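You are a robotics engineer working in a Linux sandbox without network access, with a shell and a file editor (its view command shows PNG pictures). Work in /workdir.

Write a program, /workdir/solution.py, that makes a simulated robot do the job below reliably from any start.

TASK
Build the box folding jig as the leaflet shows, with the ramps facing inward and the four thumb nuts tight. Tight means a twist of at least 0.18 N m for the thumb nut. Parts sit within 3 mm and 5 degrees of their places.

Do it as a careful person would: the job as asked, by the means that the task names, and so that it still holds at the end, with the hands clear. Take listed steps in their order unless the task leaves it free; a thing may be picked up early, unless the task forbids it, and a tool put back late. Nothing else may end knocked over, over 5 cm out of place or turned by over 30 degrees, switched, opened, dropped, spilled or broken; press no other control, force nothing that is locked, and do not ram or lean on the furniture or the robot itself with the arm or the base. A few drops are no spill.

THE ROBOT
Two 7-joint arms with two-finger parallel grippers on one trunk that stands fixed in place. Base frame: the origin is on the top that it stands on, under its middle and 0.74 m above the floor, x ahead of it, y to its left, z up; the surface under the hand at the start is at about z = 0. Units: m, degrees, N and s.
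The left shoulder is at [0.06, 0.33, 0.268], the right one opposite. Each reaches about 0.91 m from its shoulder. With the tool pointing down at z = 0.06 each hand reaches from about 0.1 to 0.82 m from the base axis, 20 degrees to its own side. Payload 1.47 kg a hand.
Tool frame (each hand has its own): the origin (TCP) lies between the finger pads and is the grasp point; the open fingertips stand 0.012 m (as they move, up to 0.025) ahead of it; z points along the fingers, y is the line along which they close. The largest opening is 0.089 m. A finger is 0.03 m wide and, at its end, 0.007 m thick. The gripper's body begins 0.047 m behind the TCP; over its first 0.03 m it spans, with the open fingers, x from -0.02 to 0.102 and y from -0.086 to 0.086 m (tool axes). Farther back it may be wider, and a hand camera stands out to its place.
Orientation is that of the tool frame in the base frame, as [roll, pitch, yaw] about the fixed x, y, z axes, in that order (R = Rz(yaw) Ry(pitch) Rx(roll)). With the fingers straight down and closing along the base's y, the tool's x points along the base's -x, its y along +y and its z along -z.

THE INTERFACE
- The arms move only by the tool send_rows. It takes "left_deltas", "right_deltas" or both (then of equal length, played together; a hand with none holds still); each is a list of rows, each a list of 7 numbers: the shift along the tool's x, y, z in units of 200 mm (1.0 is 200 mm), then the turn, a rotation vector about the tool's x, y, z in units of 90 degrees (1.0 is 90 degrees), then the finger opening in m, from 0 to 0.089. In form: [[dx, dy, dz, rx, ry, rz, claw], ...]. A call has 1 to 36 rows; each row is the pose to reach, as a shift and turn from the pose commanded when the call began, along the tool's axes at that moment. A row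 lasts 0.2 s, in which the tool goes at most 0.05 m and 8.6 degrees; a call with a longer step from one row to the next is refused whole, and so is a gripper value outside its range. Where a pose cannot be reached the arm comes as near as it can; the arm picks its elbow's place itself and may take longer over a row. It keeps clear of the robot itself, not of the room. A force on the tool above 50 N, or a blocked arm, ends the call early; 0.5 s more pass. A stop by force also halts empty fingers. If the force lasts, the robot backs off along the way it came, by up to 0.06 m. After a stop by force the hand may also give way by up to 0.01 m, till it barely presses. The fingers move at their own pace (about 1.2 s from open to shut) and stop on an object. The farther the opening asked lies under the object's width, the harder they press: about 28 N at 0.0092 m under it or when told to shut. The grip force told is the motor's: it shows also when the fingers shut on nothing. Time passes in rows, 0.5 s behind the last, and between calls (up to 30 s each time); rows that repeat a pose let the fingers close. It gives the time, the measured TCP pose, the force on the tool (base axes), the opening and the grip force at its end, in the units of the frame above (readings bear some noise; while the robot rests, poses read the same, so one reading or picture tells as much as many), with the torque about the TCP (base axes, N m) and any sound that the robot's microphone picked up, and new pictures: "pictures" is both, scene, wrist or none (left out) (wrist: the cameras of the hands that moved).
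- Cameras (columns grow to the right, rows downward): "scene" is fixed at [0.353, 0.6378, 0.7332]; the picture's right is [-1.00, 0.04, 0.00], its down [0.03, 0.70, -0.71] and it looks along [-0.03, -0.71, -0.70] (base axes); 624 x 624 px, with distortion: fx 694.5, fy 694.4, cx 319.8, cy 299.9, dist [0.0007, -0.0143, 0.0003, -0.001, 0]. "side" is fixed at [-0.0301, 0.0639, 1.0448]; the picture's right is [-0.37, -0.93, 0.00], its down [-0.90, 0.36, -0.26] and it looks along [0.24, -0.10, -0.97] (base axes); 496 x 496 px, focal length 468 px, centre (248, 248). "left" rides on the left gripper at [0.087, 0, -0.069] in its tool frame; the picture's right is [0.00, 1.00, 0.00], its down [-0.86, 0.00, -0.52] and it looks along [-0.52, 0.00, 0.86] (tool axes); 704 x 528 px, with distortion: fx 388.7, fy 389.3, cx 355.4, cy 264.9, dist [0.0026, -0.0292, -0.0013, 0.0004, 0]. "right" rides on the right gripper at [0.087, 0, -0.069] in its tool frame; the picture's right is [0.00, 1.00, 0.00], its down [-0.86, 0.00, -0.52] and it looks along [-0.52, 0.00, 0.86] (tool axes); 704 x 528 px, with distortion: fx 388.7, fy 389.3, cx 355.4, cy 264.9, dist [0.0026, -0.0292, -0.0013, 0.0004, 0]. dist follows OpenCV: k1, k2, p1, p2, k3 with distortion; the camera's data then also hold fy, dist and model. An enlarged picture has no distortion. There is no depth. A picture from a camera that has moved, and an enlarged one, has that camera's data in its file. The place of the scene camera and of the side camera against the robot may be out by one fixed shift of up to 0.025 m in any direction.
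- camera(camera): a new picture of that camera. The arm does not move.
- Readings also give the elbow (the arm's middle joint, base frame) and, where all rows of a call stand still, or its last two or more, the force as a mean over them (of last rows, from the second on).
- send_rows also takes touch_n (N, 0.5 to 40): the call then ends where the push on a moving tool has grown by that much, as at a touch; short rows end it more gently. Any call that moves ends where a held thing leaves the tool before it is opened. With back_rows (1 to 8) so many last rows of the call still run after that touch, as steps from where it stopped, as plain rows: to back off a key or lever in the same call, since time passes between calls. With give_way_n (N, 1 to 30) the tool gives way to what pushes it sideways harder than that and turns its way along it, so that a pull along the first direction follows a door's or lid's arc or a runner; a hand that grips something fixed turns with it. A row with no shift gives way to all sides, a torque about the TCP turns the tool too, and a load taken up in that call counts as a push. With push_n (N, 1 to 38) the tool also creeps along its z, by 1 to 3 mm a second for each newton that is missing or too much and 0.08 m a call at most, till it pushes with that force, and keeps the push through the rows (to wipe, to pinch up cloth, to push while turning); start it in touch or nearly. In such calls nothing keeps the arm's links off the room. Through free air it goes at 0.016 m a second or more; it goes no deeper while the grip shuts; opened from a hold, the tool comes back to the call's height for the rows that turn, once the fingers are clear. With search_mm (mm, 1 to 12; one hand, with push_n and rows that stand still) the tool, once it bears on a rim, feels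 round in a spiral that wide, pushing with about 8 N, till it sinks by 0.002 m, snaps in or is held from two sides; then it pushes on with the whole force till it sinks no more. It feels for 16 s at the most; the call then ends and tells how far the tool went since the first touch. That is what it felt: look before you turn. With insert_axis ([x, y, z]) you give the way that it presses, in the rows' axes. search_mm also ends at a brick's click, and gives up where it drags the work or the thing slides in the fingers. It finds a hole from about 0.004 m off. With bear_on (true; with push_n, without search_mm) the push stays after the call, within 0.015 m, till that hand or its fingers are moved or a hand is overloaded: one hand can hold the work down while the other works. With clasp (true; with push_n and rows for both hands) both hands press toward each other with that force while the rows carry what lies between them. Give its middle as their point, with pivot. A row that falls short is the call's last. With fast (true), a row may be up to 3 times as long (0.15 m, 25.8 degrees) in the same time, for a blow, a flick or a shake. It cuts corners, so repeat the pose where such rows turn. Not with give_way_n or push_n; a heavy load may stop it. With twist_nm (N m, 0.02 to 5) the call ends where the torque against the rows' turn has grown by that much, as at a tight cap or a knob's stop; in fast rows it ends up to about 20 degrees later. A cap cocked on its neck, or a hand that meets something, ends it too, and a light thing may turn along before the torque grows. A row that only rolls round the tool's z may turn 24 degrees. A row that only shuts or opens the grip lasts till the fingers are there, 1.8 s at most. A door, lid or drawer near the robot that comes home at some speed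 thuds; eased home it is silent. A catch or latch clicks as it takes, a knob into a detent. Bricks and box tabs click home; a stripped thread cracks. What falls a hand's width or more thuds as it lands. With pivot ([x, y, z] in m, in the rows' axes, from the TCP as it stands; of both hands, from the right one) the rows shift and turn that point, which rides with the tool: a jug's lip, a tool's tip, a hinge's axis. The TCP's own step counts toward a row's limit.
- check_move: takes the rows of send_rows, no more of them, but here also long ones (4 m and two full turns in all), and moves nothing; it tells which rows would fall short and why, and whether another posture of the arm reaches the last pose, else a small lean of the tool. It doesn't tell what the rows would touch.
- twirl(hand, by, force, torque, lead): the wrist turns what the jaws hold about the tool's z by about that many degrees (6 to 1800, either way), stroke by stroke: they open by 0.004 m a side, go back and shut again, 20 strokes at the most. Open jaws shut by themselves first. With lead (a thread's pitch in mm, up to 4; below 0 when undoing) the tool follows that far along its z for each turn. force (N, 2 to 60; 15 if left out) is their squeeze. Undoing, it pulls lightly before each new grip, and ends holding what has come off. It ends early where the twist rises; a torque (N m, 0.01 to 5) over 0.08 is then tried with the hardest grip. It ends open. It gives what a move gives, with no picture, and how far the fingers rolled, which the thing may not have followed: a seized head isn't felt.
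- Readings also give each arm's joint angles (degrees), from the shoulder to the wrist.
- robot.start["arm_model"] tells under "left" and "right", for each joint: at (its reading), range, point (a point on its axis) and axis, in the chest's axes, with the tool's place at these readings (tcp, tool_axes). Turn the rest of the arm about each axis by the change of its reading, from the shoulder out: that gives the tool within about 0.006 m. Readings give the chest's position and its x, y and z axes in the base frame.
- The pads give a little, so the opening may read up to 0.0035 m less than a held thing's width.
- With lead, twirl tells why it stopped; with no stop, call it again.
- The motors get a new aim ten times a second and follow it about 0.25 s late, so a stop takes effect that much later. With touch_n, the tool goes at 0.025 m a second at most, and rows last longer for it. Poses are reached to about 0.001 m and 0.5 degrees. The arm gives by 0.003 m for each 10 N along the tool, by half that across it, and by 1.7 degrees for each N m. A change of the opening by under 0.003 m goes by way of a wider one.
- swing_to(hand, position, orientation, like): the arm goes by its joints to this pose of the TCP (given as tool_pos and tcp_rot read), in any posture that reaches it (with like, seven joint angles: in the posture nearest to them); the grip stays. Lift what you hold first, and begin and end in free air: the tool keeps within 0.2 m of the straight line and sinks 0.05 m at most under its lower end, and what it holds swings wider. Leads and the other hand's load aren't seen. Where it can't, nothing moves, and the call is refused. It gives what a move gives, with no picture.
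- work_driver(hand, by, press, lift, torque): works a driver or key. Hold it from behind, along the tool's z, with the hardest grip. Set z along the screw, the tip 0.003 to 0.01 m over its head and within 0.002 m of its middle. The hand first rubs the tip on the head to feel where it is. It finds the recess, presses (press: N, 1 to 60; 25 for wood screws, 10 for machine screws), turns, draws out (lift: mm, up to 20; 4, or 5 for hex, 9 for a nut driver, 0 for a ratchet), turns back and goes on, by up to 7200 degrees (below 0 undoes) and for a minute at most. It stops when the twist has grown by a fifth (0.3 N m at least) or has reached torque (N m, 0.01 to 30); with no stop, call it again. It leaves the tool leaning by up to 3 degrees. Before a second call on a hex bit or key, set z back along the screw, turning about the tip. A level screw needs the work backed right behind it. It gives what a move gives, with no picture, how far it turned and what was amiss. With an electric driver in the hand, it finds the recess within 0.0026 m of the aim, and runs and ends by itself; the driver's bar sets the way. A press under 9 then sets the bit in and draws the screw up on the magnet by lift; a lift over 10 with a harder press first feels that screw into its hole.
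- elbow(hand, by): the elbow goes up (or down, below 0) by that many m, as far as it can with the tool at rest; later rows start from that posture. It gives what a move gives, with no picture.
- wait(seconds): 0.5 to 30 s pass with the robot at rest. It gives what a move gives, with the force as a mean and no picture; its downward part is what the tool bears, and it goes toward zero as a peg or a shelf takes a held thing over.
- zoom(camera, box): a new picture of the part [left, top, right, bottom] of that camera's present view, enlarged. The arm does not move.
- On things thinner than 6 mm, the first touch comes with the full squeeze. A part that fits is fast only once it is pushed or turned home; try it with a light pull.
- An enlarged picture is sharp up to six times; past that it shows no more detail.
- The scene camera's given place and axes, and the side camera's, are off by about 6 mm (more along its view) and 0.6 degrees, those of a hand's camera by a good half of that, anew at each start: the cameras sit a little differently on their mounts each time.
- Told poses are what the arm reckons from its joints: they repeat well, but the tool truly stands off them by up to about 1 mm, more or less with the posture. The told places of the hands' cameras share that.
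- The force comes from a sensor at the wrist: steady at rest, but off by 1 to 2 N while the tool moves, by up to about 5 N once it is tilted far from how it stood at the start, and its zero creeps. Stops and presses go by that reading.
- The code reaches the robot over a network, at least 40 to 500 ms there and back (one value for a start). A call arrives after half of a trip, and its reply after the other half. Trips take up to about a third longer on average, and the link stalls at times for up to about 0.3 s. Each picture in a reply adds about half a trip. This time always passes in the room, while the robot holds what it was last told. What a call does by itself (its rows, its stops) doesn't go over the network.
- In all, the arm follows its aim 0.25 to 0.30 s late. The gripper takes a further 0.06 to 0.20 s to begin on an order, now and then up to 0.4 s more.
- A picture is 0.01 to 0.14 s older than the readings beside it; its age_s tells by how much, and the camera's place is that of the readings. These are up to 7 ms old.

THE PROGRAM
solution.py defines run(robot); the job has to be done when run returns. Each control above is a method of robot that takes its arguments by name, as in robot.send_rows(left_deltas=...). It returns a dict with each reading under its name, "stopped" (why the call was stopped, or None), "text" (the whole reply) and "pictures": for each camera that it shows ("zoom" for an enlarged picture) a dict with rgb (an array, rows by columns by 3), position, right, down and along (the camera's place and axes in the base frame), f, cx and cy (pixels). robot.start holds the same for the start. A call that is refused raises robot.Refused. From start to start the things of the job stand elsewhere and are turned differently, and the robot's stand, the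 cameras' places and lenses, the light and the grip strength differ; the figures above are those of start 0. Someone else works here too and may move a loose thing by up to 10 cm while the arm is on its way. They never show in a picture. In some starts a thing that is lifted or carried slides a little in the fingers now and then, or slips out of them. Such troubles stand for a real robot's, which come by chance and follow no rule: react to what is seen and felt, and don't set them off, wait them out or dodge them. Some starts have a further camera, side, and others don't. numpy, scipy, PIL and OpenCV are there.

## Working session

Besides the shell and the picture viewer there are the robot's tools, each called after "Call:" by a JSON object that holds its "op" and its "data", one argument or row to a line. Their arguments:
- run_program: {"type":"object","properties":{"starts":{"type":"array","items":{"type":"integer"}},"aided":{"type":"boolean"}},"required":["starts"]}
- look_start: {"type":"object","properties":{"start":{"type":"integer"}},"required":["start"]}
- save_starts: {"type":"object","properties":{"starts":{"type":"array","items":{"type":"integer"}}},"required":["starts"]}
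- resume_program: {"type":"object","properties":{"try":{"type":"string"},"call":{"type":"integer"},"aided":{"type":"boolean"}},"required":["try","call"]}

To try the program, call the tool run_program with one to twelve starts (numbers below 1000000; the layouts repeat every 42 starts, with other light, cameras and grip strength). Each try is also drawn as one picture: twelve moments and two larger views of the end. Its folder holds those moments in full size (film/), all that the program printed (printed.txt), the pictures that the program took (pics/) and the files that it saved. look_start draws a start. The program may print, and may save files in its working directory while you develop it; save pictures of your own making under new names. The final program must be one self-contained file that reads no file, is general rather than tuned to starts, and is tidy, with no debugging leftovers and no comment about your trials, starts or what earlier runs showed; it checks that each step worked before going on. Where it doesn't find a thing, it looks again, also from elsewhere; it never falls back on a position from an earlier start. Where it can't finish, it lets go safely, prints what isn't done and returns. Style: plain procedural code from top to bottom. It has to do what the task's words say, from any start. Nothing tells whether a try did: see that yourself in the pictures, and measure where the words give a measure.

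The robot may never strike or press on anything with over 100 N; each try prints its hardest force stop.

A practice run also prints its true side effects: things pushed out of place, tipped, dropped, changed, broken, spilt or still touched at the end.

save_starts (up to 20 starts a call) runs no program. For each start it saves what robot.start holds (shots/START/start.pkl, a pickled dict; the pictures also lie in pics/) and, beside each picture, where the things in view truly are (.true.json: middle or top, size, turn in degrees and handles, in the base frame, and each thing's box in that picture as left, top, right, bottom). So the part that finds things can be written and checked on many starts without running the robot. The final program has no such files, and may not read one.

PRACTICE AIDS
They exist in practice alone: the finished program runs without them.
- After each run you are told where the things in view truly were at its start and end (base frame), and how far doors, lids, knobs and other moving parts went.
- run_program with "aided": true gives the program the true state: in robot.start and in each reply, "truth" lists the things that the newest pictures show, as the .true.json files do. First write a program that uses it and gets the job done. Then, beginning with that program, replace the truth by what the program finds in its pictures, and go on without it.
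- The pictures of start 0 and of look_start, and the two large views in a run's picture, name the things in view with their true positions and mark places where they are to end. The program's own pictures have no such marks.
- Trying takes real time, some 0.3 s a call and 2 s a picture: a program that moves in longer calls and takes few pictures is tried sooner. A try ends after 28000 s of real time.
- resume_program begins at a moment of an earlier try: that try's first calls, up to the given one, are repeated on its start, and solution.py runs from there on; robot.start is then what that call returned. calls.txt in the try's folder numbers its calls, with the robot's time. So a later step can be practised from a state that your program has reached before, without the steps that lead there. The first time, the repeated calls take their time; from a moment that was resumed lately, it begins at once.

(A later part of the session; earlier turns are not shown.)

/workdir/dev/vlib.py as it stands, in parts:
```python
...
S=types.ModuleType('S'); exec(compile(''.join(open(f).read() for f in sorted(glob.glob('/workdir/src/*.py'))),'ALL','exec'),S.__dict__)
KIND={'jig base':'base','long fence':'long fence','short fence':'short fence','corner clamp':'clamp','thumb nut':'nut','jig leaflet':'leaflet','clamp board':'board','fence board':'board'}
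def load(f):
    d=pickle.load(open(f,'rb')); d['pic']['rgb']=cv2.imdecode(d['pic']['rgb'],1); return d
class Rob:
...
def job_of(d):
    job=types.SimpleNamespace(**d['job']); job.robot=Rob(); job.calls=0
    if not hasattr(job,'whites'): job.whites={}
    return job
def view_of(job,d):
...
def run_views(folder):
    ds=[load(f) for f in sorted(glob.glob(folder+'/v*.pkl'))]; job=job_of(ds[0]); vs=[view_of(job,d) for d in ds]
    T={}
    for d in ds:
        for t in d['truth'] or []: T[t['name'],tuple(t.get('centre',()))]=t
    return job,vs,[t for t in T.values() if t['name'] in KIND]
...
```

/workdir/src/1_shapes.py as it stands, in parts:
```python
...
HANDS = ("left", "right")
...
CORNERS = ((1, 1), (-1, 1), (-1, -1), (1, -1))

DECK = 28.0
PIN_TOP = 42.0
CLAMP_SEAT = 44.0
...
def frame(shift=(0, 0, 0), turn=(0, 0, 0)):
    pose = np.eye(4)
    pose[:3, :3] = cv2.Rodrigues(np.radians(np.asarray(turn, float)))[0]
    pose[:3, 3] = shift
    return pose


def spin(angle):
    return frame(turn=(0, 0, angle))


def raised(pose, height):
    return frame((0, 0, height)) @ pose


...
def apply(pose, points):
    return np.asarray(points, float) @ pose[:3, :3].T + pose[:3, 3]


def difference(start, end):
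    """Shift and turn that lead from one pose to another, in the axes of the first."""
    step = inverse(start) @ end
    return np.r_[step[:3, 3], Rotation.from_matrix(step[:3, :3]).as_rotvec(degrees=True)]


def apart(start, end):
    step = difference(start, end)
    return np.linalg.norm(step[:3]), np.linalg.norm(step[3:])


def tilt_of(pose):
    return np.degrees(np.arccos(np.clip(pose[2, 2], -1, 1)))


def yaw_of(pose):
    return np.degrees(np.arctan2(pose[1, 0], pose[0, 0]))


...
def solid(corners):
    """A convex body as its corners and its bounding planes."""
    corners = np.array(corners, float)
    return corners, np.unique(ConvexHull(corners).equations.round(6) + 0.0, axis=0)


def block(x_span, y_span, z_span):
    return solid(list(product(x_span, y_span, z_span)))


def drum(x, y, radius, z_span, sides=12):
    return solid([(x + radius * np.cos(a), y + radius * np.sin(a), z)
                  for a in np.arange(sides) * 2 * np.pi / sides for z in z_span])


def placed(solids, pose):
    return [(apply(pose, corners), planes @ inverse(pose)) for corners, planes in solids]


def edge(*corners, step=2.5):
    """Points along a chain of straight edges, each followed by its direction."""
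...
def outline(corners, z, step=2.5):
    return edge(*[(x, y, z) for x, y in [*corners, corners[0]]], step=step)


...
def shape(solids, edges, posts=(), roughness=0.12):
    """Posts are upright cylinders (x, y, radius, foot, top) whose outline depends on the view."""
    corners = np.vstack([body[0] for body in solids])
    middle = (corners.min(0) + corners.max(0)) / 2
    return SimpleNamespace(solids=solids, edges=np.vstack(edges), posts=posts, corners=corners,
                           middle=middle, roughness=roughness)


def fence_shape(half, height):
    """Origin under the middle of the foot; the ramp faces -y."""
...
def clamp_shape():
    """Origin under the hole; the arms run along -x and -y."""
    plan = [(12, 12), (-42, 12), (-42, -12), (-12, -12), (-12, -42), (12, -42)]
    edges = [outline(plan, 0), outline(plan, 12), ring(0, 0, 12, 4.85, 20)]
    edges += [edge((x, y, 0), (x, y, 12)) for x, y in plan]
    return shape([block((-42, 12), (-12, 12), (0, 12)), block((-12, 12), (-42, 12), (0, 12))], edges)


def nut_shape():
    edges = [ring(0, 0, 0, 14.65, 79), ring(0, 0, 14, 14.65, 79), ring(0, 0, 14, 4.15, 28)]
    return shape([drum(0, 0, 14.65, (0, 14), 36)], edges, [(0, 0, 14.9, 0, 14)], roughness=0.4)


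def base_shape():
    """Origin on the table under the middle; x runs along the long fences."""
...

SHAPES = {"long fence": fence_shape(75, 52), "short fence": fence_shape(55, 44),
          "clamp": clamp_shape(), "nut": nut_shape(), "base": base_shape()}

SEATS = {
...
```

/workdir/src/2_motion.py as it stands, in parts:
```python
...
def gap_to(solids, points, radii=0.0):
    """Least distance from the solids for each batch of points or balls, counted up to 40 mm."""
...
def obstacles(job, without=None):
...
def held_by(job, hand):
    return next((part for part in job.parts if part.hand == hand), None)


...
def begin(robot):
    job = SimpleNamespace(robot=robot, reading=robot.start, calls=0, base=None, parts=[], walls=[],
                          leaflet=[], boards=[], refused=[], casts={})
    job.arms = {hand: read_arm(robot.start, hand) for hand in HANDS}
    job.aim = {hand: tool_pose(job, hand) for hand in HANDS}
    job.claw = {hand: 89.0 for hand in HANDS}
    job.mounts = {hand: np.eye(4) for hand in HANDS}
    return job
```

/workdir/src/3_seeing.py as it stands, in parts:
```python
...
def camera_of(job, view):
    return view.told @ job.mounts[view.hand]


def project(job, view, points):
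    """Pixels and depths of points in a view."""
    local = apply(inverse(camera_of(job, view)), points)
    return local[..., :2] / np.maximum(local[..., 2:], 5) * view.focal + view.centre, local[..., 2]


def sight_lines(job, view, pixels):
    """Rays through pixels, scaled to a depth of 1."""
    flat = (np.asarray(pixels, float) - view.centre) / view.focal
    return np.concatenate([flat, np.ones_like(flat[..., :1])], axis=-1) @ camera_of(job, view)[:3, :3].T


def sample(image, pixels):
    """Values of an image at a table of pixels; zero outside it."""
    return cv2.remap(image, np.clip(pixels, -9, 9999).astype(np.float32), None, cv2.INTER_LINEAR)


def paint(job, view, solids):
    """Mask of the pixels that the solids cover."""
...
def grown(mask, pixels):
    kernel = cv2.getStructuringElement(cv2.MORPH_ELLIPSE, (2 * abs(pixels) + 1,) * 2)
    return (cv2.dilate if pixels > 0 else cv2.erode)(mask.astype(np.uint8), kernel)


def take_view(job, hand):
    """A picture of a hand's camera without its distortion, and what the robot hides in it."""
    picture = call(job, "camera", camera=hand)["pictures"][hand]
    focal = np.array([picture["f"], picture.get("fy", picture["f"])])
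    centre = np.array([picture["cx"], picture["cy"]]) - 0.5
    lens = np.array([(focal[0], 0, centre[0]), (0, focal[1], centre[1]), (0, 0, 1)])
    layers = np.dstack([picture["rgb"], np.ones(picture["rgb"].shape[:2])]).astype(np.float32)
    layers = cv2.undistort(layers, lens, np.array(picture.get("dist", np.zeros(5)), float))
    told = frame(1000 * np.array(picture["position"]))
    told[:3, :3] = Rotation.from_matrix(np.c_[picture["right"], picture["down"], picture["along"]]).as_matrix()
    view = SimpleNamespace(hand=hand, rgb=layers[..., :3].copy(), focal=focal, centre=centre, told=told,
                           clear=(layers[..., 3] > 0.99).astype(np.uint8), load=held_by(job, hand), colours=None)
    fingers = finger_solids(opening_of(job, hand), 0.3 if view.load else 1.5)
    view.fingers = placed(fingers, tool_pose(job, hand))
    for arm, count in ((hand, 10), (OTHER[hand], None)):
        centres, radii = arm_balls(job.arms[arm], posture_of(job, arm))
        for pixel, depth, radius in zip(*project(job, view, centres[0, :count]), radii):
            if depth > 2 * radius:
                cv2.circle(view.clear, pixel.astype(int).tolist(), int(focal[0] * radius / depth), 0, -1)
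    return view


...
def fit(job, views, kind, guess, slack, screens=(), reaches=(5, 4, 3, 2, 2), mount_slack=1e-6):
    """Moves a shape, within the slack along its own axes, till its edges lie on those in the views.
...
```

View /tmp/lf.png

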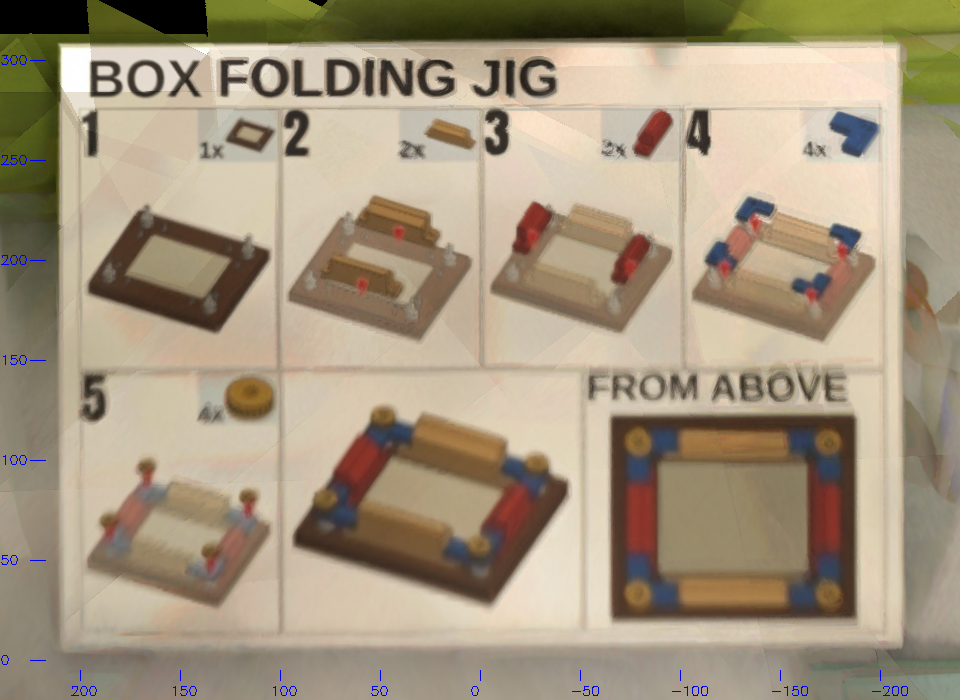

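```bash
cd /workdir && python3 - <<'EOF'
p='src/1_shapes.py'; s=open(p).read()
s=s.replace('''SHAPES = {"long fence": fence_shape(75, 52), "short fence": fence_shape(55, 44),
          "clamp": clamp_shape(), "nut": nut_shape(), "base": base_shape()}
''','''def board_shape():
    return shape([block((-140, 140), (-90, 90), (0, BOARD_TOP))],
                 [outline([(140 * sx, 90 * sy) for sx, sy in CORNERS], BOARD_TOP, 8)], roughness=0.6)


SHEET = frame(turn=(0, -60, 0))
DRAWINGS = [(193, 150, 28, 40), (193, 50, 28, 40), (193, -50, 28, 40), (193, -150, 28, 40),
            (57, 150, 28, 40), (75, 25, 45, 62), (71, -127, 58, 70), (291, 78, 14, 130)]


def leaflet_shape():
    """Origin under the sheet's lower edge. In the frame SHEET, x runs up the sheet; DRAWINGS are
    the middles and half sizes of what is printed there."""
    edges = [edge(*apply(SHEET, [(x + dx * sx, y + dy * sy, 0) for sx, sy in CORNERS + CORNERS[:1]]), step=8)
             for x, y, dx, dy in ((157, 0, 151, 210), (71, -127, 51, 61))]
    return shape([solid([(x, y, z) for x, z in ((0, 0), (196, 0), (160, 267), (154, 267))
                         for y in (-210, 210)])], edges, roughness=1.0)


SHAPES = {"long fence": fence_shape(75, 52), "short fence": fence_shape(55, 44), "clamp": clamp_shape(),
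          "nut": nut_shape(), "base": base_shape(), "board": board_shape(), "leaflet": leaflet_shape()}
''').replace("DECK = 28.0\n","BOARD_TOP = 8.0\nDECK = 28.0\n")
open(p,'w').write(s)
EOF
cat >> dev/vlib.py <<'EOF'
def shot_views(n):
    r=Rob(); r.start=pickle.load(open(f'/workdir/shots/{n}/start.pkl','rb')); job=S.begin(r); vs=[]; T={}
    for h in S.HANDS: r.pic=r.start['pictures'][h]; vs.append(S.take_view(job,h))
    for f in glob.glob(f'/workdir/shots/{n}/pics/*.true.json'):
        for t in json.load(open(f))['things']: T[t['name'],tuple(t.get('centre',()))]=t
    return job,vs,[t for t in T.values() if t['name'] in KIND]
_tp=tpose
def tpose(t):
    if t['name']=='jig leaflet': return S.frame([t['centre'][0]*1000,t['centre'][1]*1000,0],(0,0,t['yaw']+90))@S.frame((-99.3,0,0))
    return _tp(t)
EOF
cat > dev/label.py <<'EOF'
import sys; sys.path.insert(0,'/workdir/dev'); from vlib import *
NAMES=['table','base','board','wall','long fence','short fence','clamp','nut','finger']
rng=np.random.default_rng(0); out=[]
def label(job,v,T,tag):
    H,W=v.rgb.shape[:2]; L=np.full((H,W),-1); eye=S.camera_of(job,v)[:3,3]
    ray=S.sight_lines(job,v,np.dstack(np.meshgrid(np.arange(W),np.arange(H)))); G=eye+ray*(-eye[2]/np.minimum(ray[...,2:],-1e-3))
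    by=[t for t in T if t['name']=='jig base'][0]['centre'][1]*1000
    L[(G[...,0]>100)&(G[...,0]<670)&(G[...,1]<640)&(G[...,1]>by-480)]=0
    L[(G[...,0]>800)&(abs(G[...,1])<640)]=3
    items=[]
    for t in T:
        k=KIND[t['name']]; P=tpose(t); ok=t['tilt']==0
        if k in S.PARTS and ok:
            P,sup=max((S.fit(job,[v],k,S.frame((x,y,0))@P,(9,9,.1,.1,.1,1)) for x,y in((0,0),(4,4),(-4,4),(4,-4),(-4,-4))),key=lambda r:r[1]); ok=sup>.55
        items.append((k not in S.PARTS,np.linalg.norm(P[:3,3]-eye)+1e4*(k=='board'),k,P,ok))
    for _,_,k,P,ok in sorted(items,key=lambda i:i[:2],reverse=True):
        m=S.paint(job,v,S.placed(S.SHAPES[k].solids,P)); g=2 if k in S.PARTS and ok else 12 if ok else 30
        L[S.grown(m,g+1)>0]=-1
        if ok and k!='leaflet': L[S.grown(m,-g)>0]=NAMES.index(k)
        if k=='base':
            L[S.grown(S.paint(job,v,S.placed(S.SHAPES[k].solids[1:]+[S.block((-80,80),(-60,60),(28,29))],P)),12)>0]=-1
            L[S.grown(S.paint(job,v,S.placed([S.block((-80,80),(-60,60),(28,29))],P)),-14)>0]=0
        holes={'nut':[(0,14)],'clamp':[(0,12)],'long fence':[(65,16),(-65,16)],'short fence':[(45,16),(-45,16)]}.get(k,[])
        L[S.grown(S.paint(job,v,S.placed([S.drum(x,0,5,(z-.1,z)) for x,z in holes],P)),1)>0]=-1
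    for _,_,k,P,ok in items:
        if k=='leaflet': L[S.grown(S.paint(job,v,S.placed(S.SHAPES[k].solids,P)),12)>0]=-1
    L[(S.grown(S.paint(job,v,v.fingers+S.TRUNK),25)>0)|(S.grown(v.clear,-15)==0)]=-1
    rgb=cv2.GaussianBlur(v.rgb,(0,0),.8)
    d={}
    for c in range(8):
        p=rgb[L==c]
        if len(p)>30: d[c]=p[rng.choice(len(p),min(len(p),1500 if c==0 else 400),replace=False)]
    out.append(dict(tag=tag,hand=v.hand,px=d,small=cv2.resize(rgb,(88,66),interpolation=cv2.INTER_NEAREST)))
for s in (4,11,17,29,35,37):
    job,vs,T=run_views(f'runs/010_start{s}'); job.mounts,_=pickle.load(open(f'/tmp/cal{s}.pkl','rb'))
    for v in vs: label(job,v,T,'r%d'%s)
for n in list(range(44))+[84,85]:
    job,vs,T=shot_views(n)
    if any(t['name']=='jig base' for t in T):
        for v in vs: label(job,v,T,'s%d'%n)
pickle.dump(out,open('/tmp/lab.pkl','wb'))
print([(NAMES[c],sum(c in o['px'] for o in out)) for c in range(8)])
for o in out[:28]:
    if 0 in o['px']: print(o['tag'],o['hand'],np.percentile(o['px'][0],70,axis=0).round(),o['small'].mean().round(),end=' | ')
EOF
grep -m2 -i board tab.txt | cut -c1-300; time python3 dev/label.py
```

```text
   clamp board (368,-325,4|-90)
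   fence board (368,185,4|-90)
[('table', 176), ('base', 164), ('board', 164), ('wall', 85), ('long fence', 77), ('short fence', 65), ('clamp', 117), ('nut', 116)]
r4 left [157. 146. 132.] 119.0 | r4 left [145. 136. 122.] 101.0 | r4 left [139. 131. 115.] 90.0 | r4 left [129. 122. 108.] 81.0 | r4 right [169. 166. 150.] 130.0 | r4 right [179. 173. 158.] 127.0 | r4 right [192. 187. 171.] 138.0 | r4 right [182. 177. 162.] 140.0 | r4 right [180. 174. 159.] 112.0 | r4 right [172. 164. 149.] 104.0 | r4 right [147. 142. 128.] 96.0 | r4 left [157. 147. 134.] 93.0 | r4 left [134. 125. 109.] 76.0 | r4 left [141. 134. 122.] 83.0 | r11 left [173. 163. 145.] 119.0 | r11 left [181. 169. 146.] 128.0 | r11 left [161. 150. 130.] 107.0 | r11 left [162. 150. 132.] 104.0 | r11 right [179. 168. 150.] 132.0 | r11 right [179. 169. 150.] 125.0 | r11 right [163. 154. 137.] 123.0 | r11 right [185. 173. 155.] 142.0 | r11 right [185. 172. 151.] 117.0 | r11 right [174. 161. 142.] 99.0 | r11 right [183. 167. 143.] 110.0 | r11 left [188. 170. 146.] 109.0 | r11 left [206. 186. 161.] 111.0 | r11 left [214. 193. 162.] 112.0 | 
real	1m43.951s
user	1m43.705s
sys	0m1.085s
```

```bash
cd /workdir && python3 -c "import matplotlib; print(matplotlib.__version__)"; cat > /tmp/col.py <<'EOF'
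import pickle,numpy as np,cv2
out=pickle.load(open('/tmp/lab.pkl','rb'))
def tones(rgb):
    l=np.log(rgb+8.); return np.stack([l.mean(-1),l[...,0]-l[...,1],l[...,1]-l[...,2]],-1)
def white(t):
    t=t.reshape(-1,3); g=t[(abs(t[:,1]-.06)<.11)&(abs(t[:,2]-.1)<.17)&(t[:,0]>4.2)]
    return np.median(g[g[:,0]>=np.median(g[:,0])],0)
X=[];Y=[];I=[];E=[]
for i,o in enumerate(out):
    w=white(tones(o['small'])); t=tones(o['px'][0]); E.append(np.r_[w,w-np.median(t[t[:,0]>=np.median(t[:,0])],0)])
    for c,p in o['px'].items(): X.append(tones(p)-w); Y+= [c]*len(p); I+=[i]*len(p)
X=np.vstack(X);Y=np.array(Y); np.savez('/tmp/xy.npz',X=X,Y=Y,I=I)
print(np.percentile(E,[0,5,50,95,100],axis=0).round(2))
C=np.array([(150,150,150),(90,40,10),(0,200,200),(0,160,0),(255,140,0),(255,0,0),(0,0,255),(230,0,230)],np.uint8)
im=np.full((800,1700,3),255,np.uint8); o=np.random.permutation(len(X))[:120000]; x=X[o]
def put(u,v,x0,w): im[np.clip(v,0,799).astype(int),x0+np.clip(u,0,w).astype(int)]=C[Y[o]]
put(300+x[:,1]*330,570-x[:,2]*250,0,699); put(400+x[:,0]*170,570-x[:,2]*250,700,499); put(400+x[:,0]*170,450-x[:,1]*330,1200,499)
cv2.imwrite('/tmp/col.png',im[...,::-1])
EOF
python3 /tmp/col.py
```

```text
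[[ 4.7  -0.01  0.03 -0.46 -0.23 -0.24]
 [ 5.05  0.02  0.06 -0.06 -0.01 -0.04]
 [ 5.26  0.05  0.11  0.02  0.   -0.  ]
 [ 5.44  0.11  0.17  0.13  0.02  0.01]
 [ 5.5   0.14  0.19  0.26  0.05  0.04]]Traceback (most recent call last):
  File "<string>", line 1, in <module>
    import matplotlib; print(matplotlib.__version__)
    ^^^^^^^^^^^^^^^^^
ModuleNotFoundError: No module named 'matplotlib'
```

View /tmp/col.png

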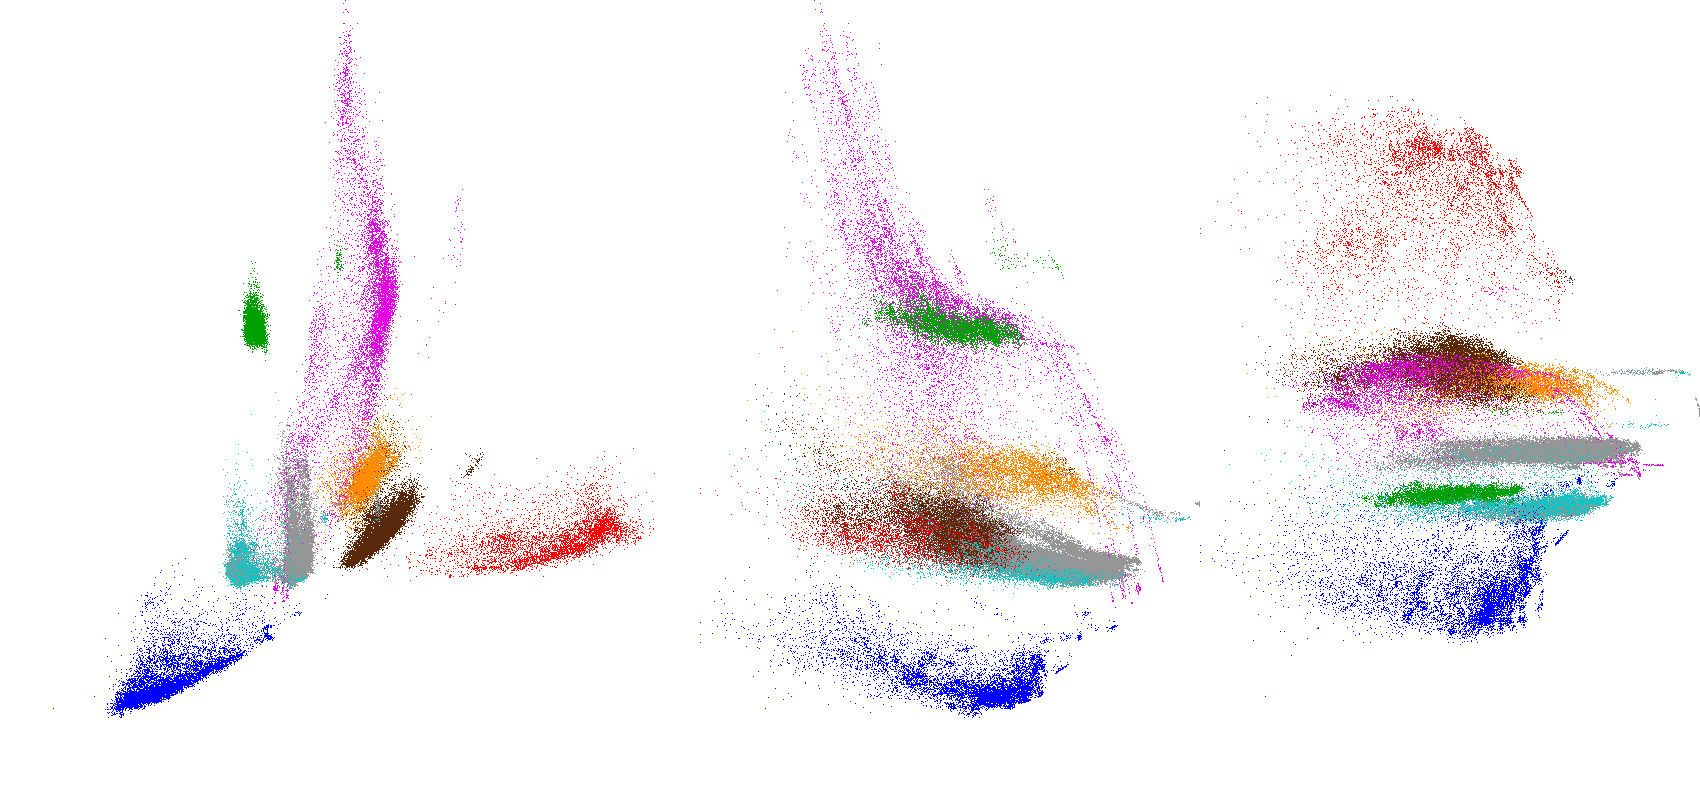

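```bash
cd /workdir && python3 - <<'EOF'
import json,glob
z={}
for f in glob.glob('shots/*/pics/*.true.json'):
    for t in json.load(open(f))['things']:
        if 'board' in t['name'] or 'leaf' in t['name']: z.setdefault((t['name'],tuple(t['size'])),set()).add(t['yaw'])
print(z)
EOF
```

```text
{('clamp board', (0.18, 0.28, 0.008)): {-90.0, -89.0}, ('jig leaflet', (0.42, 0.193, 0.265)): {-93.0, -92.0, -91.0, -90.0, -89.0, -88.0}, ('fence board', (0.18, 0.28, 0.008)): {-95.0, -93.0, -92.0, -91.0, -90.0, -89.0, -88.0}}
```

```bash
cd /workdir && python3 - <<'EOF'
p='dev/vlib.py'; s=open(p).read()
s=s.replace("    return _tp(t)\n","    return _tp(t)@S.spin(90*('board' in t['name']))\n").replace("    if not hasattr(job,'whites'): job.whites={}\n","    if not job.casts: job.casts={h:[] for h in S.HANDS}\n")
open(p,'w').write(s)
p='src/2_motion.py'; s=open(p).read()
s=s.replace("refused=[], casts={})","refused=[], casts={hand: [] for hand in HANDS})")
open(p,'w').write(s)
p='src/3_seeing.py'; s=open(p).read()
s=s.replace("load=held_by(job, hand), colours=None)","load=held_by(job, hand))")
s=s.replace('''0, -1)
    return view
''','''0, -1)
    levels = np.log(cv2.GaussianBlur(view.rgb, (0, 0), 0.8) + 8)
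    view.tones = np.dstack([levels[..., :2] - levels[..., 1:], levels.mean(2)])
    tones = view.tones[::6, ::6].reshape(-1, 3)
    greys = tones[(np.abs(tones - (0.06, 0.1, 4.85)) < (0.11, 0.17, 0.65)).all(1)]
    if len(job.casts[hand]) < 6 and len(greys) > 50:
        job.casts[hand].append(np.median(greys[greys[:, 2] >= np.median(greys[:, 2])], axis=0))
    return view


# Outlines of the colours in the plane of log(red / green) and log(green / blue), with the table at 0.
HUES = {"base": ((0.08, -0.05), (0.27, 0), (0.5, 0.42), (0.36, 0.42), (0.09, 0.1)),
        "long fence": ((0.075, 0.14), (0.15, 0.16), (0.4, 0.45), (0.4, 0.7), (0.075, 0.6)),
        "short fence": ((0.22, -0.1), (2, -0.1), (2, 0.8), (0.7, 0.8)),
        "clamp": ((0.08, -0.16), (-0.22, -0.07), (-0.34, 0.1), (-2, 0.1), (-2, -2), (0.08, -2)),
        "nut": ((-0.04, 0.56), (0.08, 0.42), (0.2, 0.45), (0.55, 0.85), (0.55, 3), (-0.04, 3)),
        "board": ((-0.085, -0.07), (-0.085, 0.55), (-0.3, 0.55), (-0.3, -0.07)),
        "wall": ((-0.05, 0.7), (-0.05, 3), (-0.5, 3), (-0.5, 0.7))}


def colour_map(job, view, colour, screens=()):
    """Near 1 where the view shows that colour, near -1 where it shows another, 0 where it cannot tell."""
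    tones = view.tones - np.median(job.casts[view.hand] or [(0.06, 0.1, 5.2)], axis=0).astype(np.float32)
    known = view.clear & (1 - paint(job, view, view.fingers + list(screens)))
    if colour == "leaflet":
        paper = cv2.morphologyEx(tones[..., 2], cv2.MORPH_CLOSE, np.ones((121, 121), np.uint8))
        return np.clip((paper - tones[..., 2] - 0.25) * 8, -1, 1) * known
    chart = np.zeros((400, 400), np.float32)
    cv2.fillPoly(chart, [(100 * np.array(HUES[colour]) + 120).round().astype(np.int32)], 1)
    share = sample(cv2.GaussianBlur(chart, (0, 0), 2), np.clip(100 * tones[..., :2] + 120, 5, 300))
    if colour == "nut":
        share[(view.rgb[..., 1] > 240) & (tones[..., 1] > 0.17)] = 1
    return (2 * share - 1) * (known & (view.rgb[..., 2] < 240)) * np.clip(3 * (tones[..., 2] + 2.1), 0, 1)
''')
open(p,'w').write(s)
EOF
cat > src/4_finding.py <<'EOF'


# ---------------------------------------------------------------- finding things

CELL = 6.0
TABLE = np.dstack(np.meshgrid(np.arange(-90, 930, CELL), np.arange(-1050, 900, CELL), indexing="ij"))
LEVEL = (20, 20, 0.05, 0.01, 0.01, 5)
LOOSE = (4, 4, 4, 9, 9, 9)


def table_map(job, views, maps, height):
    """What the views' colour maps say about each cell of a level plane."""
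    seen = np.array([sample(image, project(job, view, np.dstack([TABLE, np.full(TABLE.shape[:2], height)]))[0])
                     for view, image in zip(views, maps)])
    return seen.sum(0) / (np.abs(seen).sum(0) + 0.2)


def marks_of(kind):
    """Points of a large thing, and whether its own colour is expected there."""
    if kind == "leaflet":
        points = np.array(list(product(range(15, 305, 14), range(-203, 204, 14), [0])), float)
        drawings = np.array(DRAWINGS)
        inked = (np.linalg.norm((points[:, None, :2] - drawings[:, :2]) / drawings[:, 2:], axis=2) < 1).any(1)
        return apply(SHEET, points), inked
    size = SHAPES[kind].solids[0][0].max(0)
    points = np.array(list(product(*[np.arange(-half - 10, half + 11, 20) for half in size[:2]], size[2:])))
    on_paper = (np.abs(points[:, :2]) < (81, 61)).all(1) & (kind == "base")
    return points, (np.abs(points) <= size).all(1) & ~on_paper


def sweep(job, views, kind, yaws, count=1):
    """Poses of the base, the boards or the leaflet, tried at every place and turn on the table."""
    points, coloured = marks_of(kind)
    weights = np.where(coloured, 0.5 / coloured.sum(), -0.5 / (~coloured).sum()).astype(np.float32)
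    maps = [colour_map(job, view, kind) for view in views]
    layers = {height: np.pad(table_map(job, views, maps, height), 50) for height in set(points[:, 2])}
    rows, columns = TABLE.shape[:2]
    scores = np.zeros((len(yaws), rows, columns), np.float32)
    for score, yaw in zip(scores, yaws):
        cells = (apply(spin(yaw), points)[:, :2] / CELL).round().astype(int) + 50
        for (row, column), height, weight in zip(cells, points[:, 2], weights):
            score += weight * layers[height][row:row + rows, column:column + columns]
    poses = []
    for _ in range(count):
        turn, row, column = np.unravel_index(scores.argmax(), scores.shape)
        if scores.max() > 0.33:
            job.dbg=scores.max(), scores[:, np.linalg.norm(TABLE - TABLE[row, column], axis=2) > 60].max()
            guess = frame((*TABLE[row, column], 0), (0, 0, yaws[turn]))
            poses.append(fit(job, views, kind, guess, LEVEL, reaches=(9, 7, 5, 4, 3, 2))[0])
            scores[:, np.linalg.norm(TABLE - TABLE[row, column], axis=2) < 170] = 0
    return poses


def find_walls(job, views):
    """The walls ahead and to the left begin where their green meets the table."""
    green = table_map(job, views, [colour_map(job, view, "wall") for view in views], 0)
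    walls = []
    for axis, stretch in ((0, np.abs(TABLE[..., 1]) < 600), (1, np.abs(TABLE[..., 0] - 350) < 300)):
        beyond = np.cumsum((green * stretch).sum(1 - axis)[::-1] + 0.3 * np.abs(green * stretch).sum(1 - axis)[::-1])
        foot = TABLE[-1, -1, axis] - CELL * beyond.argmax()
        walls.append(foot - 8 if beyond.max() > 60 else None)
    return walls


def resting(kind, roll):
    """A part rolled about its x, lying on the plane z = 0 with its middle over the origin."""
    pose = frame(turn=(roll, 0, 0))
    return frame(-np.r_[apply(pose, SHAPES[kind].middle)[:2], apply(pose, SHAPES[kind].corners)[:, 2].min()]) @ pose


def ground_at(job, point):
    """Height of the table, a board or the base under a point."""
    slabs = job.boards + placed(SHAPES["base"].solids[:1], raised(job.base, 1.5))
    return max([corners[:, 2].max() for corners, planes in slabs
                if (planes @ (point[0], point[1], 4, 1)).max() < 0], default=0.0)


def lying_poses(job, kind, point):
    """The ways in which a part may lie at a point."""
    rolls = {"clamp": (0, -90), "nut": (0, 90)}.get(kind, (0, 90, -90, 180))
    place = frame((point[0], point[1], ground_at(job, point)))
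    return [place @ spin(yaw) @ resting(kind, roll) for roll in rolls
            for yaw in range(0, max(1, 2 * roll) if kind == "nut" else 360, 10)]


def middle_of(kind, pose):
    return apply(pose, SHAPES[kind].middle)


def on_level(job, view, pixel, height):
    eye, ray = camera_of(job, view)[:3, 3], sight_lines(job, view, pixel)
    return eye + ray * (height - eye[2]) / min(ray[2], -0.05)


def slide_to_colour(job, view, image, kind, pose, leeway):
    """Shifts a part sideways, by up to the leeway, to where it covers most of its colour."""
    shadow = paint(job, view, placed(SHAPES[kind].solids, pose))
    if not shadow.any():
        return -np.inf, pose
    middle = middle_of(kind, pose)
    pixel, depth = project(job, view, middle)
    reach = int(leeway * view.focal[0] / max(depth, 80))
    left, top, width, height = cv2.boundingRect(shadow)
    shadow = np.pad(shadow[top:top + height, left:left + width], 3)
    window = cv2.warpAffine(image, np.array([(1.0, 0, reach + 3 - left), (0, 1, reach + 3 - top)]),
                            (width + 2 * reach + 6, height + 2 * reach + 6), flags=cv2.INTER_NEAREST)
    scores = cv2.matchTemplate(window, (1.3 * shadow - 0.3 * grown(shadow, 3)).astype(np.float32), cv2.TM_CCORR)
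    _, score, _, spot = cv2.minMaxLoc(scores)
    return score, frame(on_level(job, view, pixel + spot - reach, middle[2]) - middle) @ pose


def colour_match(job, views, maps, kind, pose):
    """From -1 to 1: how well a part's colour fills its outline and ends there."""
    inside, around = [np.zeros(1)], [np.zeros(1)]
    for view, image in zip(views, maps):
        shadow = paint(job, view, placed(SHAPES[kind].solids, pose))
        inside.append(image[grown(shadow, -1) > 0])
        around.append(image[grown(shadow, 5) > grown(shadow, 2)])
    inside, around = np.concatenate(inside), np.concatenate(around)
    return inside.sum() / (np.abs(inside).sum() + 40) - around.clip(0).sum() / (np.abs(around).sum() + 40)


def in_sight(job, view, point):
    pixel, depth = project(job, view, point)
    return depth > 40 and bool(sample(view.clear, pixel[None, None]).all())


def screens_for(job, views, point, without=None):
    """The known things that may stand between the views and what lies near a point."""
    lines = np.array([np.linspace(camera_of(job, view)[:3, 3], point, 20) for view in views]).reshape(1, -1, 3)
    return [body for body in obstacles(job, without)
            if body[0][:, 2].max() > DECK + 2 and gap_to([body], lines, 80)[0] < 0]


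def locate(job, views, kind, guesses, leeway, slack, screens):
    """The pose near one of the guesses that fits the views best, and from 0 to 1 how well."""
    maps = [colour_map(job, view, kind, screens) for view in views]
    slid = sorted((slide_to_colour(job, views[0], maps[0], kind, guess, leeway) for guess in guesses),
                  key=lambda result: -result[0])
    starts, best = [], (guesses[0], 0.0)
    for score, start in slid:
        if len(starts) < 7 and score >= 0.6 * slid[0][0] and all(apart(start, other)[1] > 25 for other in starts):
            starts.append(start)
            pose, support = fit(job, views, kind, start, slack, screens)
            quality = 0.6 * support + 0.4 * colour_match(job, views, maps, kind, pose)
            best = max(best, (pose, quality), key=lambda result: result[1])
    return best


def coloured_spots(job, view, kind, screens):
    """Places on the table where a view shows a patch of a part's colour, of about a part's size."""
    mask = grown(grown((colour_map(job, view, kind) > 0.2) & (grown(paint(job, view, screens), 3) == 0), -2), 2)
    _, _, stats, centres = cv2.connectedComponentsWithStats(mask)
    spots, size = [], np.ptp(SHAPES[kind].corners, axis=0)
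    for pixels, centre in zip(stats[1:, 4], centres[1:]):
        spot = on_level(job, view, centre, size[2] / 2 + 5)
        spot = on_level(job, view, centre, size[2] / 2 + ground_at(job, spot))
        share = pixels * (project(job, view, spot)[1] / view.focal[0]) ** 2 / (size[0] * size[1])
        if 0.25 < share < 5 and (TABLE[0, 0] < spot[:2]).all() and (spot[:2] < TABLE[-1, -1]).all():
            spots.append((min(share, 1) - np.linalg.norm(centre - view.centre) / 600, spot, view))
    return spots


def find_parts(job, views, kinds):
    """Adds the parts that the views show and that are not known yet."""
    for kind in kinds:
        known = [body for body in obstacles(job) if body[0][:, 2].max() > 10 and np.ptp(body[0][:, 2]) != DECK - 0.7]
        spots = [spot for view in views for spot in coloured_spots(job, view, kind, known)]
        found, failed = [], []
        for _, spot, view in sorted(spots, key=lambda entry: -entry[0]):
            middles = [middle_of(kind, part.pose) for part in found]
            if any(np.linalg.norm(spot - other) < 22 for other in middles):
                continue
            showing = [view] + [other for other in views if other is not view and in_sight(job, other, spot)][:4]
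            pose, quality = locate(job, showing, kind, lying_poses(job, kind, spot), 35, LOOSE, screens_for(job, showing, spot))
            part = SimpleNamespace(kind=kind, pose=pose, quality=quality, views=showing, hand=None, seat=None)
            found.append(part)
            if quality > 0.5:
                job.parts.append(part)
            else:
                job.rej.append(part)
EOF
cat > /tmp/d1.py <<'EOF'
import sys; sys.path.insert(0,'/workdir/dev'); from vlib import *
for s in (4,11,17,29,35,37):
    job,vs,T=run_views(f'runs/010_start{s}'); t0=time.time(); job.rej=[]
    def err(k,P):
        d=min((S.difference(tpose(t),P@S.spin(a)) for t in T if KIND[t['name']]==k for a in(0,180)),key=np.linalg.norm); return d[[0,1,5]]
    job.base=S.sweep(job,vs[:8],'base',range(0,180,4))[0]; print(s,'base',err('base',job.base),np.array(job.dbg),end=' ')
    L=S.sweep(job,vs[:8],'leaflet',range(-30,31,3))[0]; print('leaf',err('leaflet',L),np.array(job.dbg),end=' ')
    job.base,_=S.fit(job,vs,'base',job.base,S.LEVEL,reaches=(12,10,8,6,4,3,2,2,2),mount_slack=(3,3,5,.3,.3,.3))
    B=S.sweep(job,vs,'board',range(0,180,4),2); print('boards',[err('board',b) for b in B],np.array(job.dbg),S.find_walls(job,vs),'%.1fs'%(time.time()-t0))
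    job.leaflet=S.placed(S.SHAPES['leaflet'].solids,L); job.boards=sum((S.placed(S.SHAPES['board'].solids,b) for b in B),[]); job.walls=[]
    S.find_parts(job,vs,['short fence','clamp','long fence','nut'])
    for p in job.parts+job.rej:
        m=S.middle_of(p.kind,p.pose); t=min((t for t in T if KIND[t['name']]==p.kind),key=lambda t:np.linalg.norm(m-np.array(t['centre'])*1000))
        print('  ',p.kind[:5],'%.2f'%p.quality,(m-np.array(t['centre'])*1000).round().astype(int),'y%d'%((S.yaw_of(p.pose)-t['yaw']+180)%360-180) if p.kind!='nut' else '','t%d/%d'%(S.tilt_of(p.pose),t['tilt']),end=';')
    print('%.1fs'%(time.time()-t0))
EOF
python3 /tmp/d1.py
```

```text
4 base [ 1.77 -0.57  0.98] [0.73 0.27] leaf [4.   3.13 0.76] [0.54 0.26] boards [array([ 0.73,  4.7 , -1.5 ]), array([ 0.75, -0.78,  0.4 ])] [0.79 0.5 ] [np.float64(742.0), np.float64(724.0)] 4.1s
   short 0.79 [-1  1 -1] y0 t5/5;   short 0.79 [0 1 0] y0 t0/0;   short 0.76 [0 1 0] y0 t0/0;   short 0.75 [0 1 0] y0 t0/0;   clamp 0.86 [0 1 0] y0 t0/0;   clamp 0.86 [0 0 1] y0 t0/0;   clamp 0.87 [1 1 1] y0 t0/0;   clamp 0.86 [0 1 0] y0 t0/0;   long  0.54 [-2 -2 -4] y0 t1/6;   long  0.78 [0 1 0] y0 t0/0;   nut 0.74 [0 1 1]  t1/0;   nut 0.75 [1 1 0]  t2/0;   nut 0.75 [1 1 1]  t0/0;   nut 0.53 [ 0  1 -4]  t9/41;   short 0.29 [ -39 -904  -10] y-63 t86/5;   short 0.19 [ 8  1 -2] y177 t4/5;   short 0.32 [ 8  1 -8] y-2 t176/5;   clamp 0.26 [-129 -259   21] y89 t89/0;   long  0.00 [-36 -66   1] y112 t0/6;   nut 0.35 [-169 -267    8]  t102/0;   nut 0.12 [-178 -287   -1]  t5/0;13.5s
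11 base [-1.86  1.45  0.11] [0.74 0.25] leaf [1.48 0.8  0.17] [0.6  0.29] boards [array([ 0.08, -1.56,  0.05]), array([ 0.14, -1.71, -0.33])] [0.84 0.56] [np.float64(742.0), np.float64(622.0)] 2.6s
   short 0.79 [ 0 -1  0] y0 t5/5;   short 0.86 [ 0 -1  0] y0 t0/0;   short 0.84 [ 0 -1  0] y0 t0/0;   short 0.84 [ 0 -1  0] y0 t0/0;   short 0.75 [ 0 -1  0] y0 t5/5;   short 0.83 [ 0 -1  0] y0 t0/0;   clamp 0.61 [ 1 -1 -6] y-1 t2/10;   clamp 0.87 [ 0 -2  0] y0 t0/0;   clamp 0.82 [ 1 -1  1] y0 t1/0;   clamp 0.87 [ 0 -2  0] y0 t0/0;   clamp 0.82 [ 1 -1  1] y0 t1/0;   long  0.73 [ 1 -1  0] y0 t0/0;   long  0.69 [ 0 -1  0] y0 t0/0;   nut 0.75 [ 1 -1  1]  t1/0;   nut 0.66 [ 1 -1  1]  t3/0;   nut 0.74 [ 1 -1  1]  t1/0;   nut 0.81 [ 1 -1  0]  t1/0;   nut 0.63 [-210 -407    0]  t91/0;   short 0.31 [ -93 -736   -8] y113 t87/0;   short 0.00 [24 18 -4] y134 t0/5;   short 0.00 [21 34  0] y110 t0/0;   short 0.44 [ -11 -721   -1] y102 t173/0;   clamp 0.19 [-118 -234   21] y100 t91/0;   long  0.47 [-1  1 -3] y-3 t1/6;   long  0.13 [-2 12  0] y0 t0/0;   long  0.40 [-2  1  1] y3 t4/6;   nut 0.00 [ 69 513   0]  t0/0;   nut 0.00 [110 524  -8]  t0/0;   nut 0.02 [162 546   1]  t91/0;13.9s
17 base [-0.87  1.53  0.99] [0.7  0.27] leaf [-0.27  3.44 -0.26] [0.52 0.27] boards [array([ 0.7 , -0.13,  0.16]), array([ 0.63, -0.08, -0.3 ])] [0.5  0.37] [np.float64(694.0), np.float64(676.0)] 2.7s
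   short 0.64 [ 2  2 -4] y1 t3/7;   short 0.78 [1 0 0] y0 t0/0;   clamp 0.65 [ 1  1 -5] y-1 t3/17;   clamp 0.85 [1 0 0] y0 t0/0;   clamp 0.86 [1 0 0] y0 t0/0;   clamp 0.87 [1 0 0] y0 t0/0;   long  0.79 [1 1 0] y0 t0/0;   long  0.77 [1 0 0] y0 t0/0;   long  0.73 [1 0 0] y0 t0/0;   long  0.66 [1 0 0] y0 t0/0;   long  0.72 [1 0 0] y0 t0/0;   nut 0.67 [1 0 0]  t1/0;   nut 0.58 [1 2 2]  t90/39;   nut 0.74 [1 0 1]  t1/0;   nut 0.73 [1 1 0]  t1/0;   short 0.30 [ -56 -930   -7] y82 t174/7;   short 0.00 [ -5 -48   0] y92 t0/0;   clamp 0.07 [ 147 -268   22] y-166 t88/0;   long  0.27 [1 9 0] y0 t0/0;   long  0.04 [8 7 0] y-6 t2/0;   nut 0.43 [-331 -311    8]  t95/0;11.0s
29 base [ 4.49 -1.86 -0.65] [0.76 0.25] leaf [-1.06  0.63 -0.11] [0.53 0.26] boards [array([ 0.1 , -0.94,  0.18]), array([-0.45, -1.74, -0.05])] [0.69 0.46] [np.float64(742.0), None] 2.7s
   short 0.54 [ 0 -1 -1] y0 t90/90;   short 0.77 [ 0 -1  1] y0 t0/0;   short 0.74 [ 0 -1  1] y0 t0/0;   clamp 0.77 [ 0 -2  0] y0 t0/0;   clamp 0.78 [ 0 -1  1] y0 t0/0;   clamp 0.80 [ 0 -1  0] y0 t0/0;   clamp 0.78 [ 0 -1  0] y0 t0/0;   long  0.74 [ 0 -1  0] y0 t0/0;   long  0.71 [ 0 -1  0] y0 t90/90;   long  0.69 [ 0 -1  0] y0 t0/0;   nut 0.66 [ 1 -1  1]  t1/0;   nut 0.68 [ 1 -1 -1]  t2/0;   nut 0.61 [ 1 -1  1]  t0/0;   short 0.26 [-260 -896   -7] y-108 t179/0;   short 0.00 [ 10 -43   7] y83 t0/90;   short 0.28 [ 7 -2  1] y170 t0/0;   clamp 0.23 [  52 -265   19] y14 t89/0;   long  0.01 [-137 -959  -12] y-178 t177/0;   long  0.00 [-130 -980   -8] y90 t0/0;   long  0.00 [-19 -39  11] y83 t0/90;   long  0.00 [-10 -64  11] y83 t0/90;   long  0.00 [ -3 -74   0] y90 t0/0;   long  0.00 [-130 -928   -8] y90 t0/0;   nut 0.37 [ -91 -405    1]  t84/0;   nut 0.24 [  33 -492   12]  t86/0;   nut 0.47 [ 1 -2  0]  t0/0;15.9s
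35 base [ 2.88  1.43 -1.81] [0.7  0.25] leaf [ 0.44 -6.41 -0.04] [0.56 0.27] boards [array([-0.4 ,  2.72, -0.57]), array([ 0.34, -3.21, -0.31])] [0.68 0.49] [np.float64(700.0), np.float64(676.0)] 4.1s
   short 0.78 [ 0 -1 -1] y0 t6/7;   short 0.83 [ 0 -1  0] y0 t0/0;   clamp 0.88 [-1 -1  1] y0 t0/0;   clamp 0.87 [ 0 -1  0] y0 t0/0;   clamp 0.87 [-1 -2  0] y0 t0/0;   clamp 0.87 [ 0 -1  0] y0 t0/0;   long  0.79 [ 0 -1 -1] y0 t0/0;   long  0.73 [ 1 -1 -1] y0 t0/0;   long  0.72 [ 0 -1 -1] y0 t0/0;   long  0.70 [ 1 -1 -1] y0 t0/0;   nut 0.75 [ 0 -2  1]  t0/0;   nut 0.64 [ 0 -2  0]  t0/0;   nut 0.71 [ 0 -1  0]  t1/0;   nut 0.70 [ 0 -1  0]  t0/0;   short 0.41 [-3  6  0] y0 t0/0;   short 0.36 [   7 -806    5] y-21 t177/0;   short 0.09 [14 -8 -1] y-170 t178/0;   clamp 0.07 [ -12 -332   14] y45 t90/0;   long  0.08 [-8  4 -1] y172 t0/0;   long  0.00 [18 38  0] y-67 t0/0;   long  0.00 [-14 -55   0] y-82 t0/0;   nut 0.45 [-206 -265    8]  t94/0;17.9s
37 base [-2.61 -0.87 -0.43] [0.74 0.26] leaf [-2.63  2.84  0.97] [0.47 0.26] boards [array([ 0.51, -0.13,  0.02]), array([ 0.09, -0.34, -0.08])] [0.48 0.39] [np.float64(742.0), None] 4.2s
   short 0.77 [0 0 0] y0 t0/0;   short 0.77 [0 0 1] y0 t0/0;   short 0.75 [0 0 1] y0 t0/0;   clamp 0.72 [0 0 0] y0 t10/10;   clamp 0.64 [ 1  0 -3] y0 t7/13;   clamp 0.76 [1 0 1] y0 t0/0;   clamp 0.81 [1 0 0] y0 t0/0;   long  0.78 [0 0 1] y0 t0/0;   long  0.74 [0 0 1] y0 t0/0;   long  0.73 [0 0 1] y0 t0/0;   long  0.75 [0 0 1] y0 t0/0;   long  0.70 [0 0 1] y0 t0/0;   long  0.75 [0 0 1] y0 t0/0;   nut 0.72 [0 0 0]  t1/0;   nut 0.75 [0 0 0]  t3/0;   nut 0.58 [1 0 1]  t7/0;   short 0.34 [ 6 -3 -8] y-6 t177/8;   short 0.22 [ -80 -893  -11] y-35 t90/8;   short 0.32 [ 6  0 -1] y-8 t4/0;   clamp 0.21 [   1 -287   14] y16 t89/13;   clamp 0.20 [   3 -287   14] y15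 t88/13;   clamp 0.09 [  -6 -292   19] y35 t91/13;   long  0.38 [ 0 10  1] y0 t0/0;   long  0.49 [0 6 1] y0 t0/0;   long  0.50 [0 6 0] y0 t0/0;   long  0.37 [ 0 10  1] y0 t0/0;   long  0.08 [-136 -994  -11] y-179 t0/0;   long  0.07 [ -137 -1001    -5] y0 t1/0;   long  0.00 [ -2 -66   0] y90 t0/0;   nut 0.33 [-144 -452   -7]  t85/0;   nut 0.49 [0 0 0]  t4/0;   nut 0.18 [ -13 -533   -5]  t94/0;   nut 0.19 [ -13 -505   -4]  t94/0;22.4s
```

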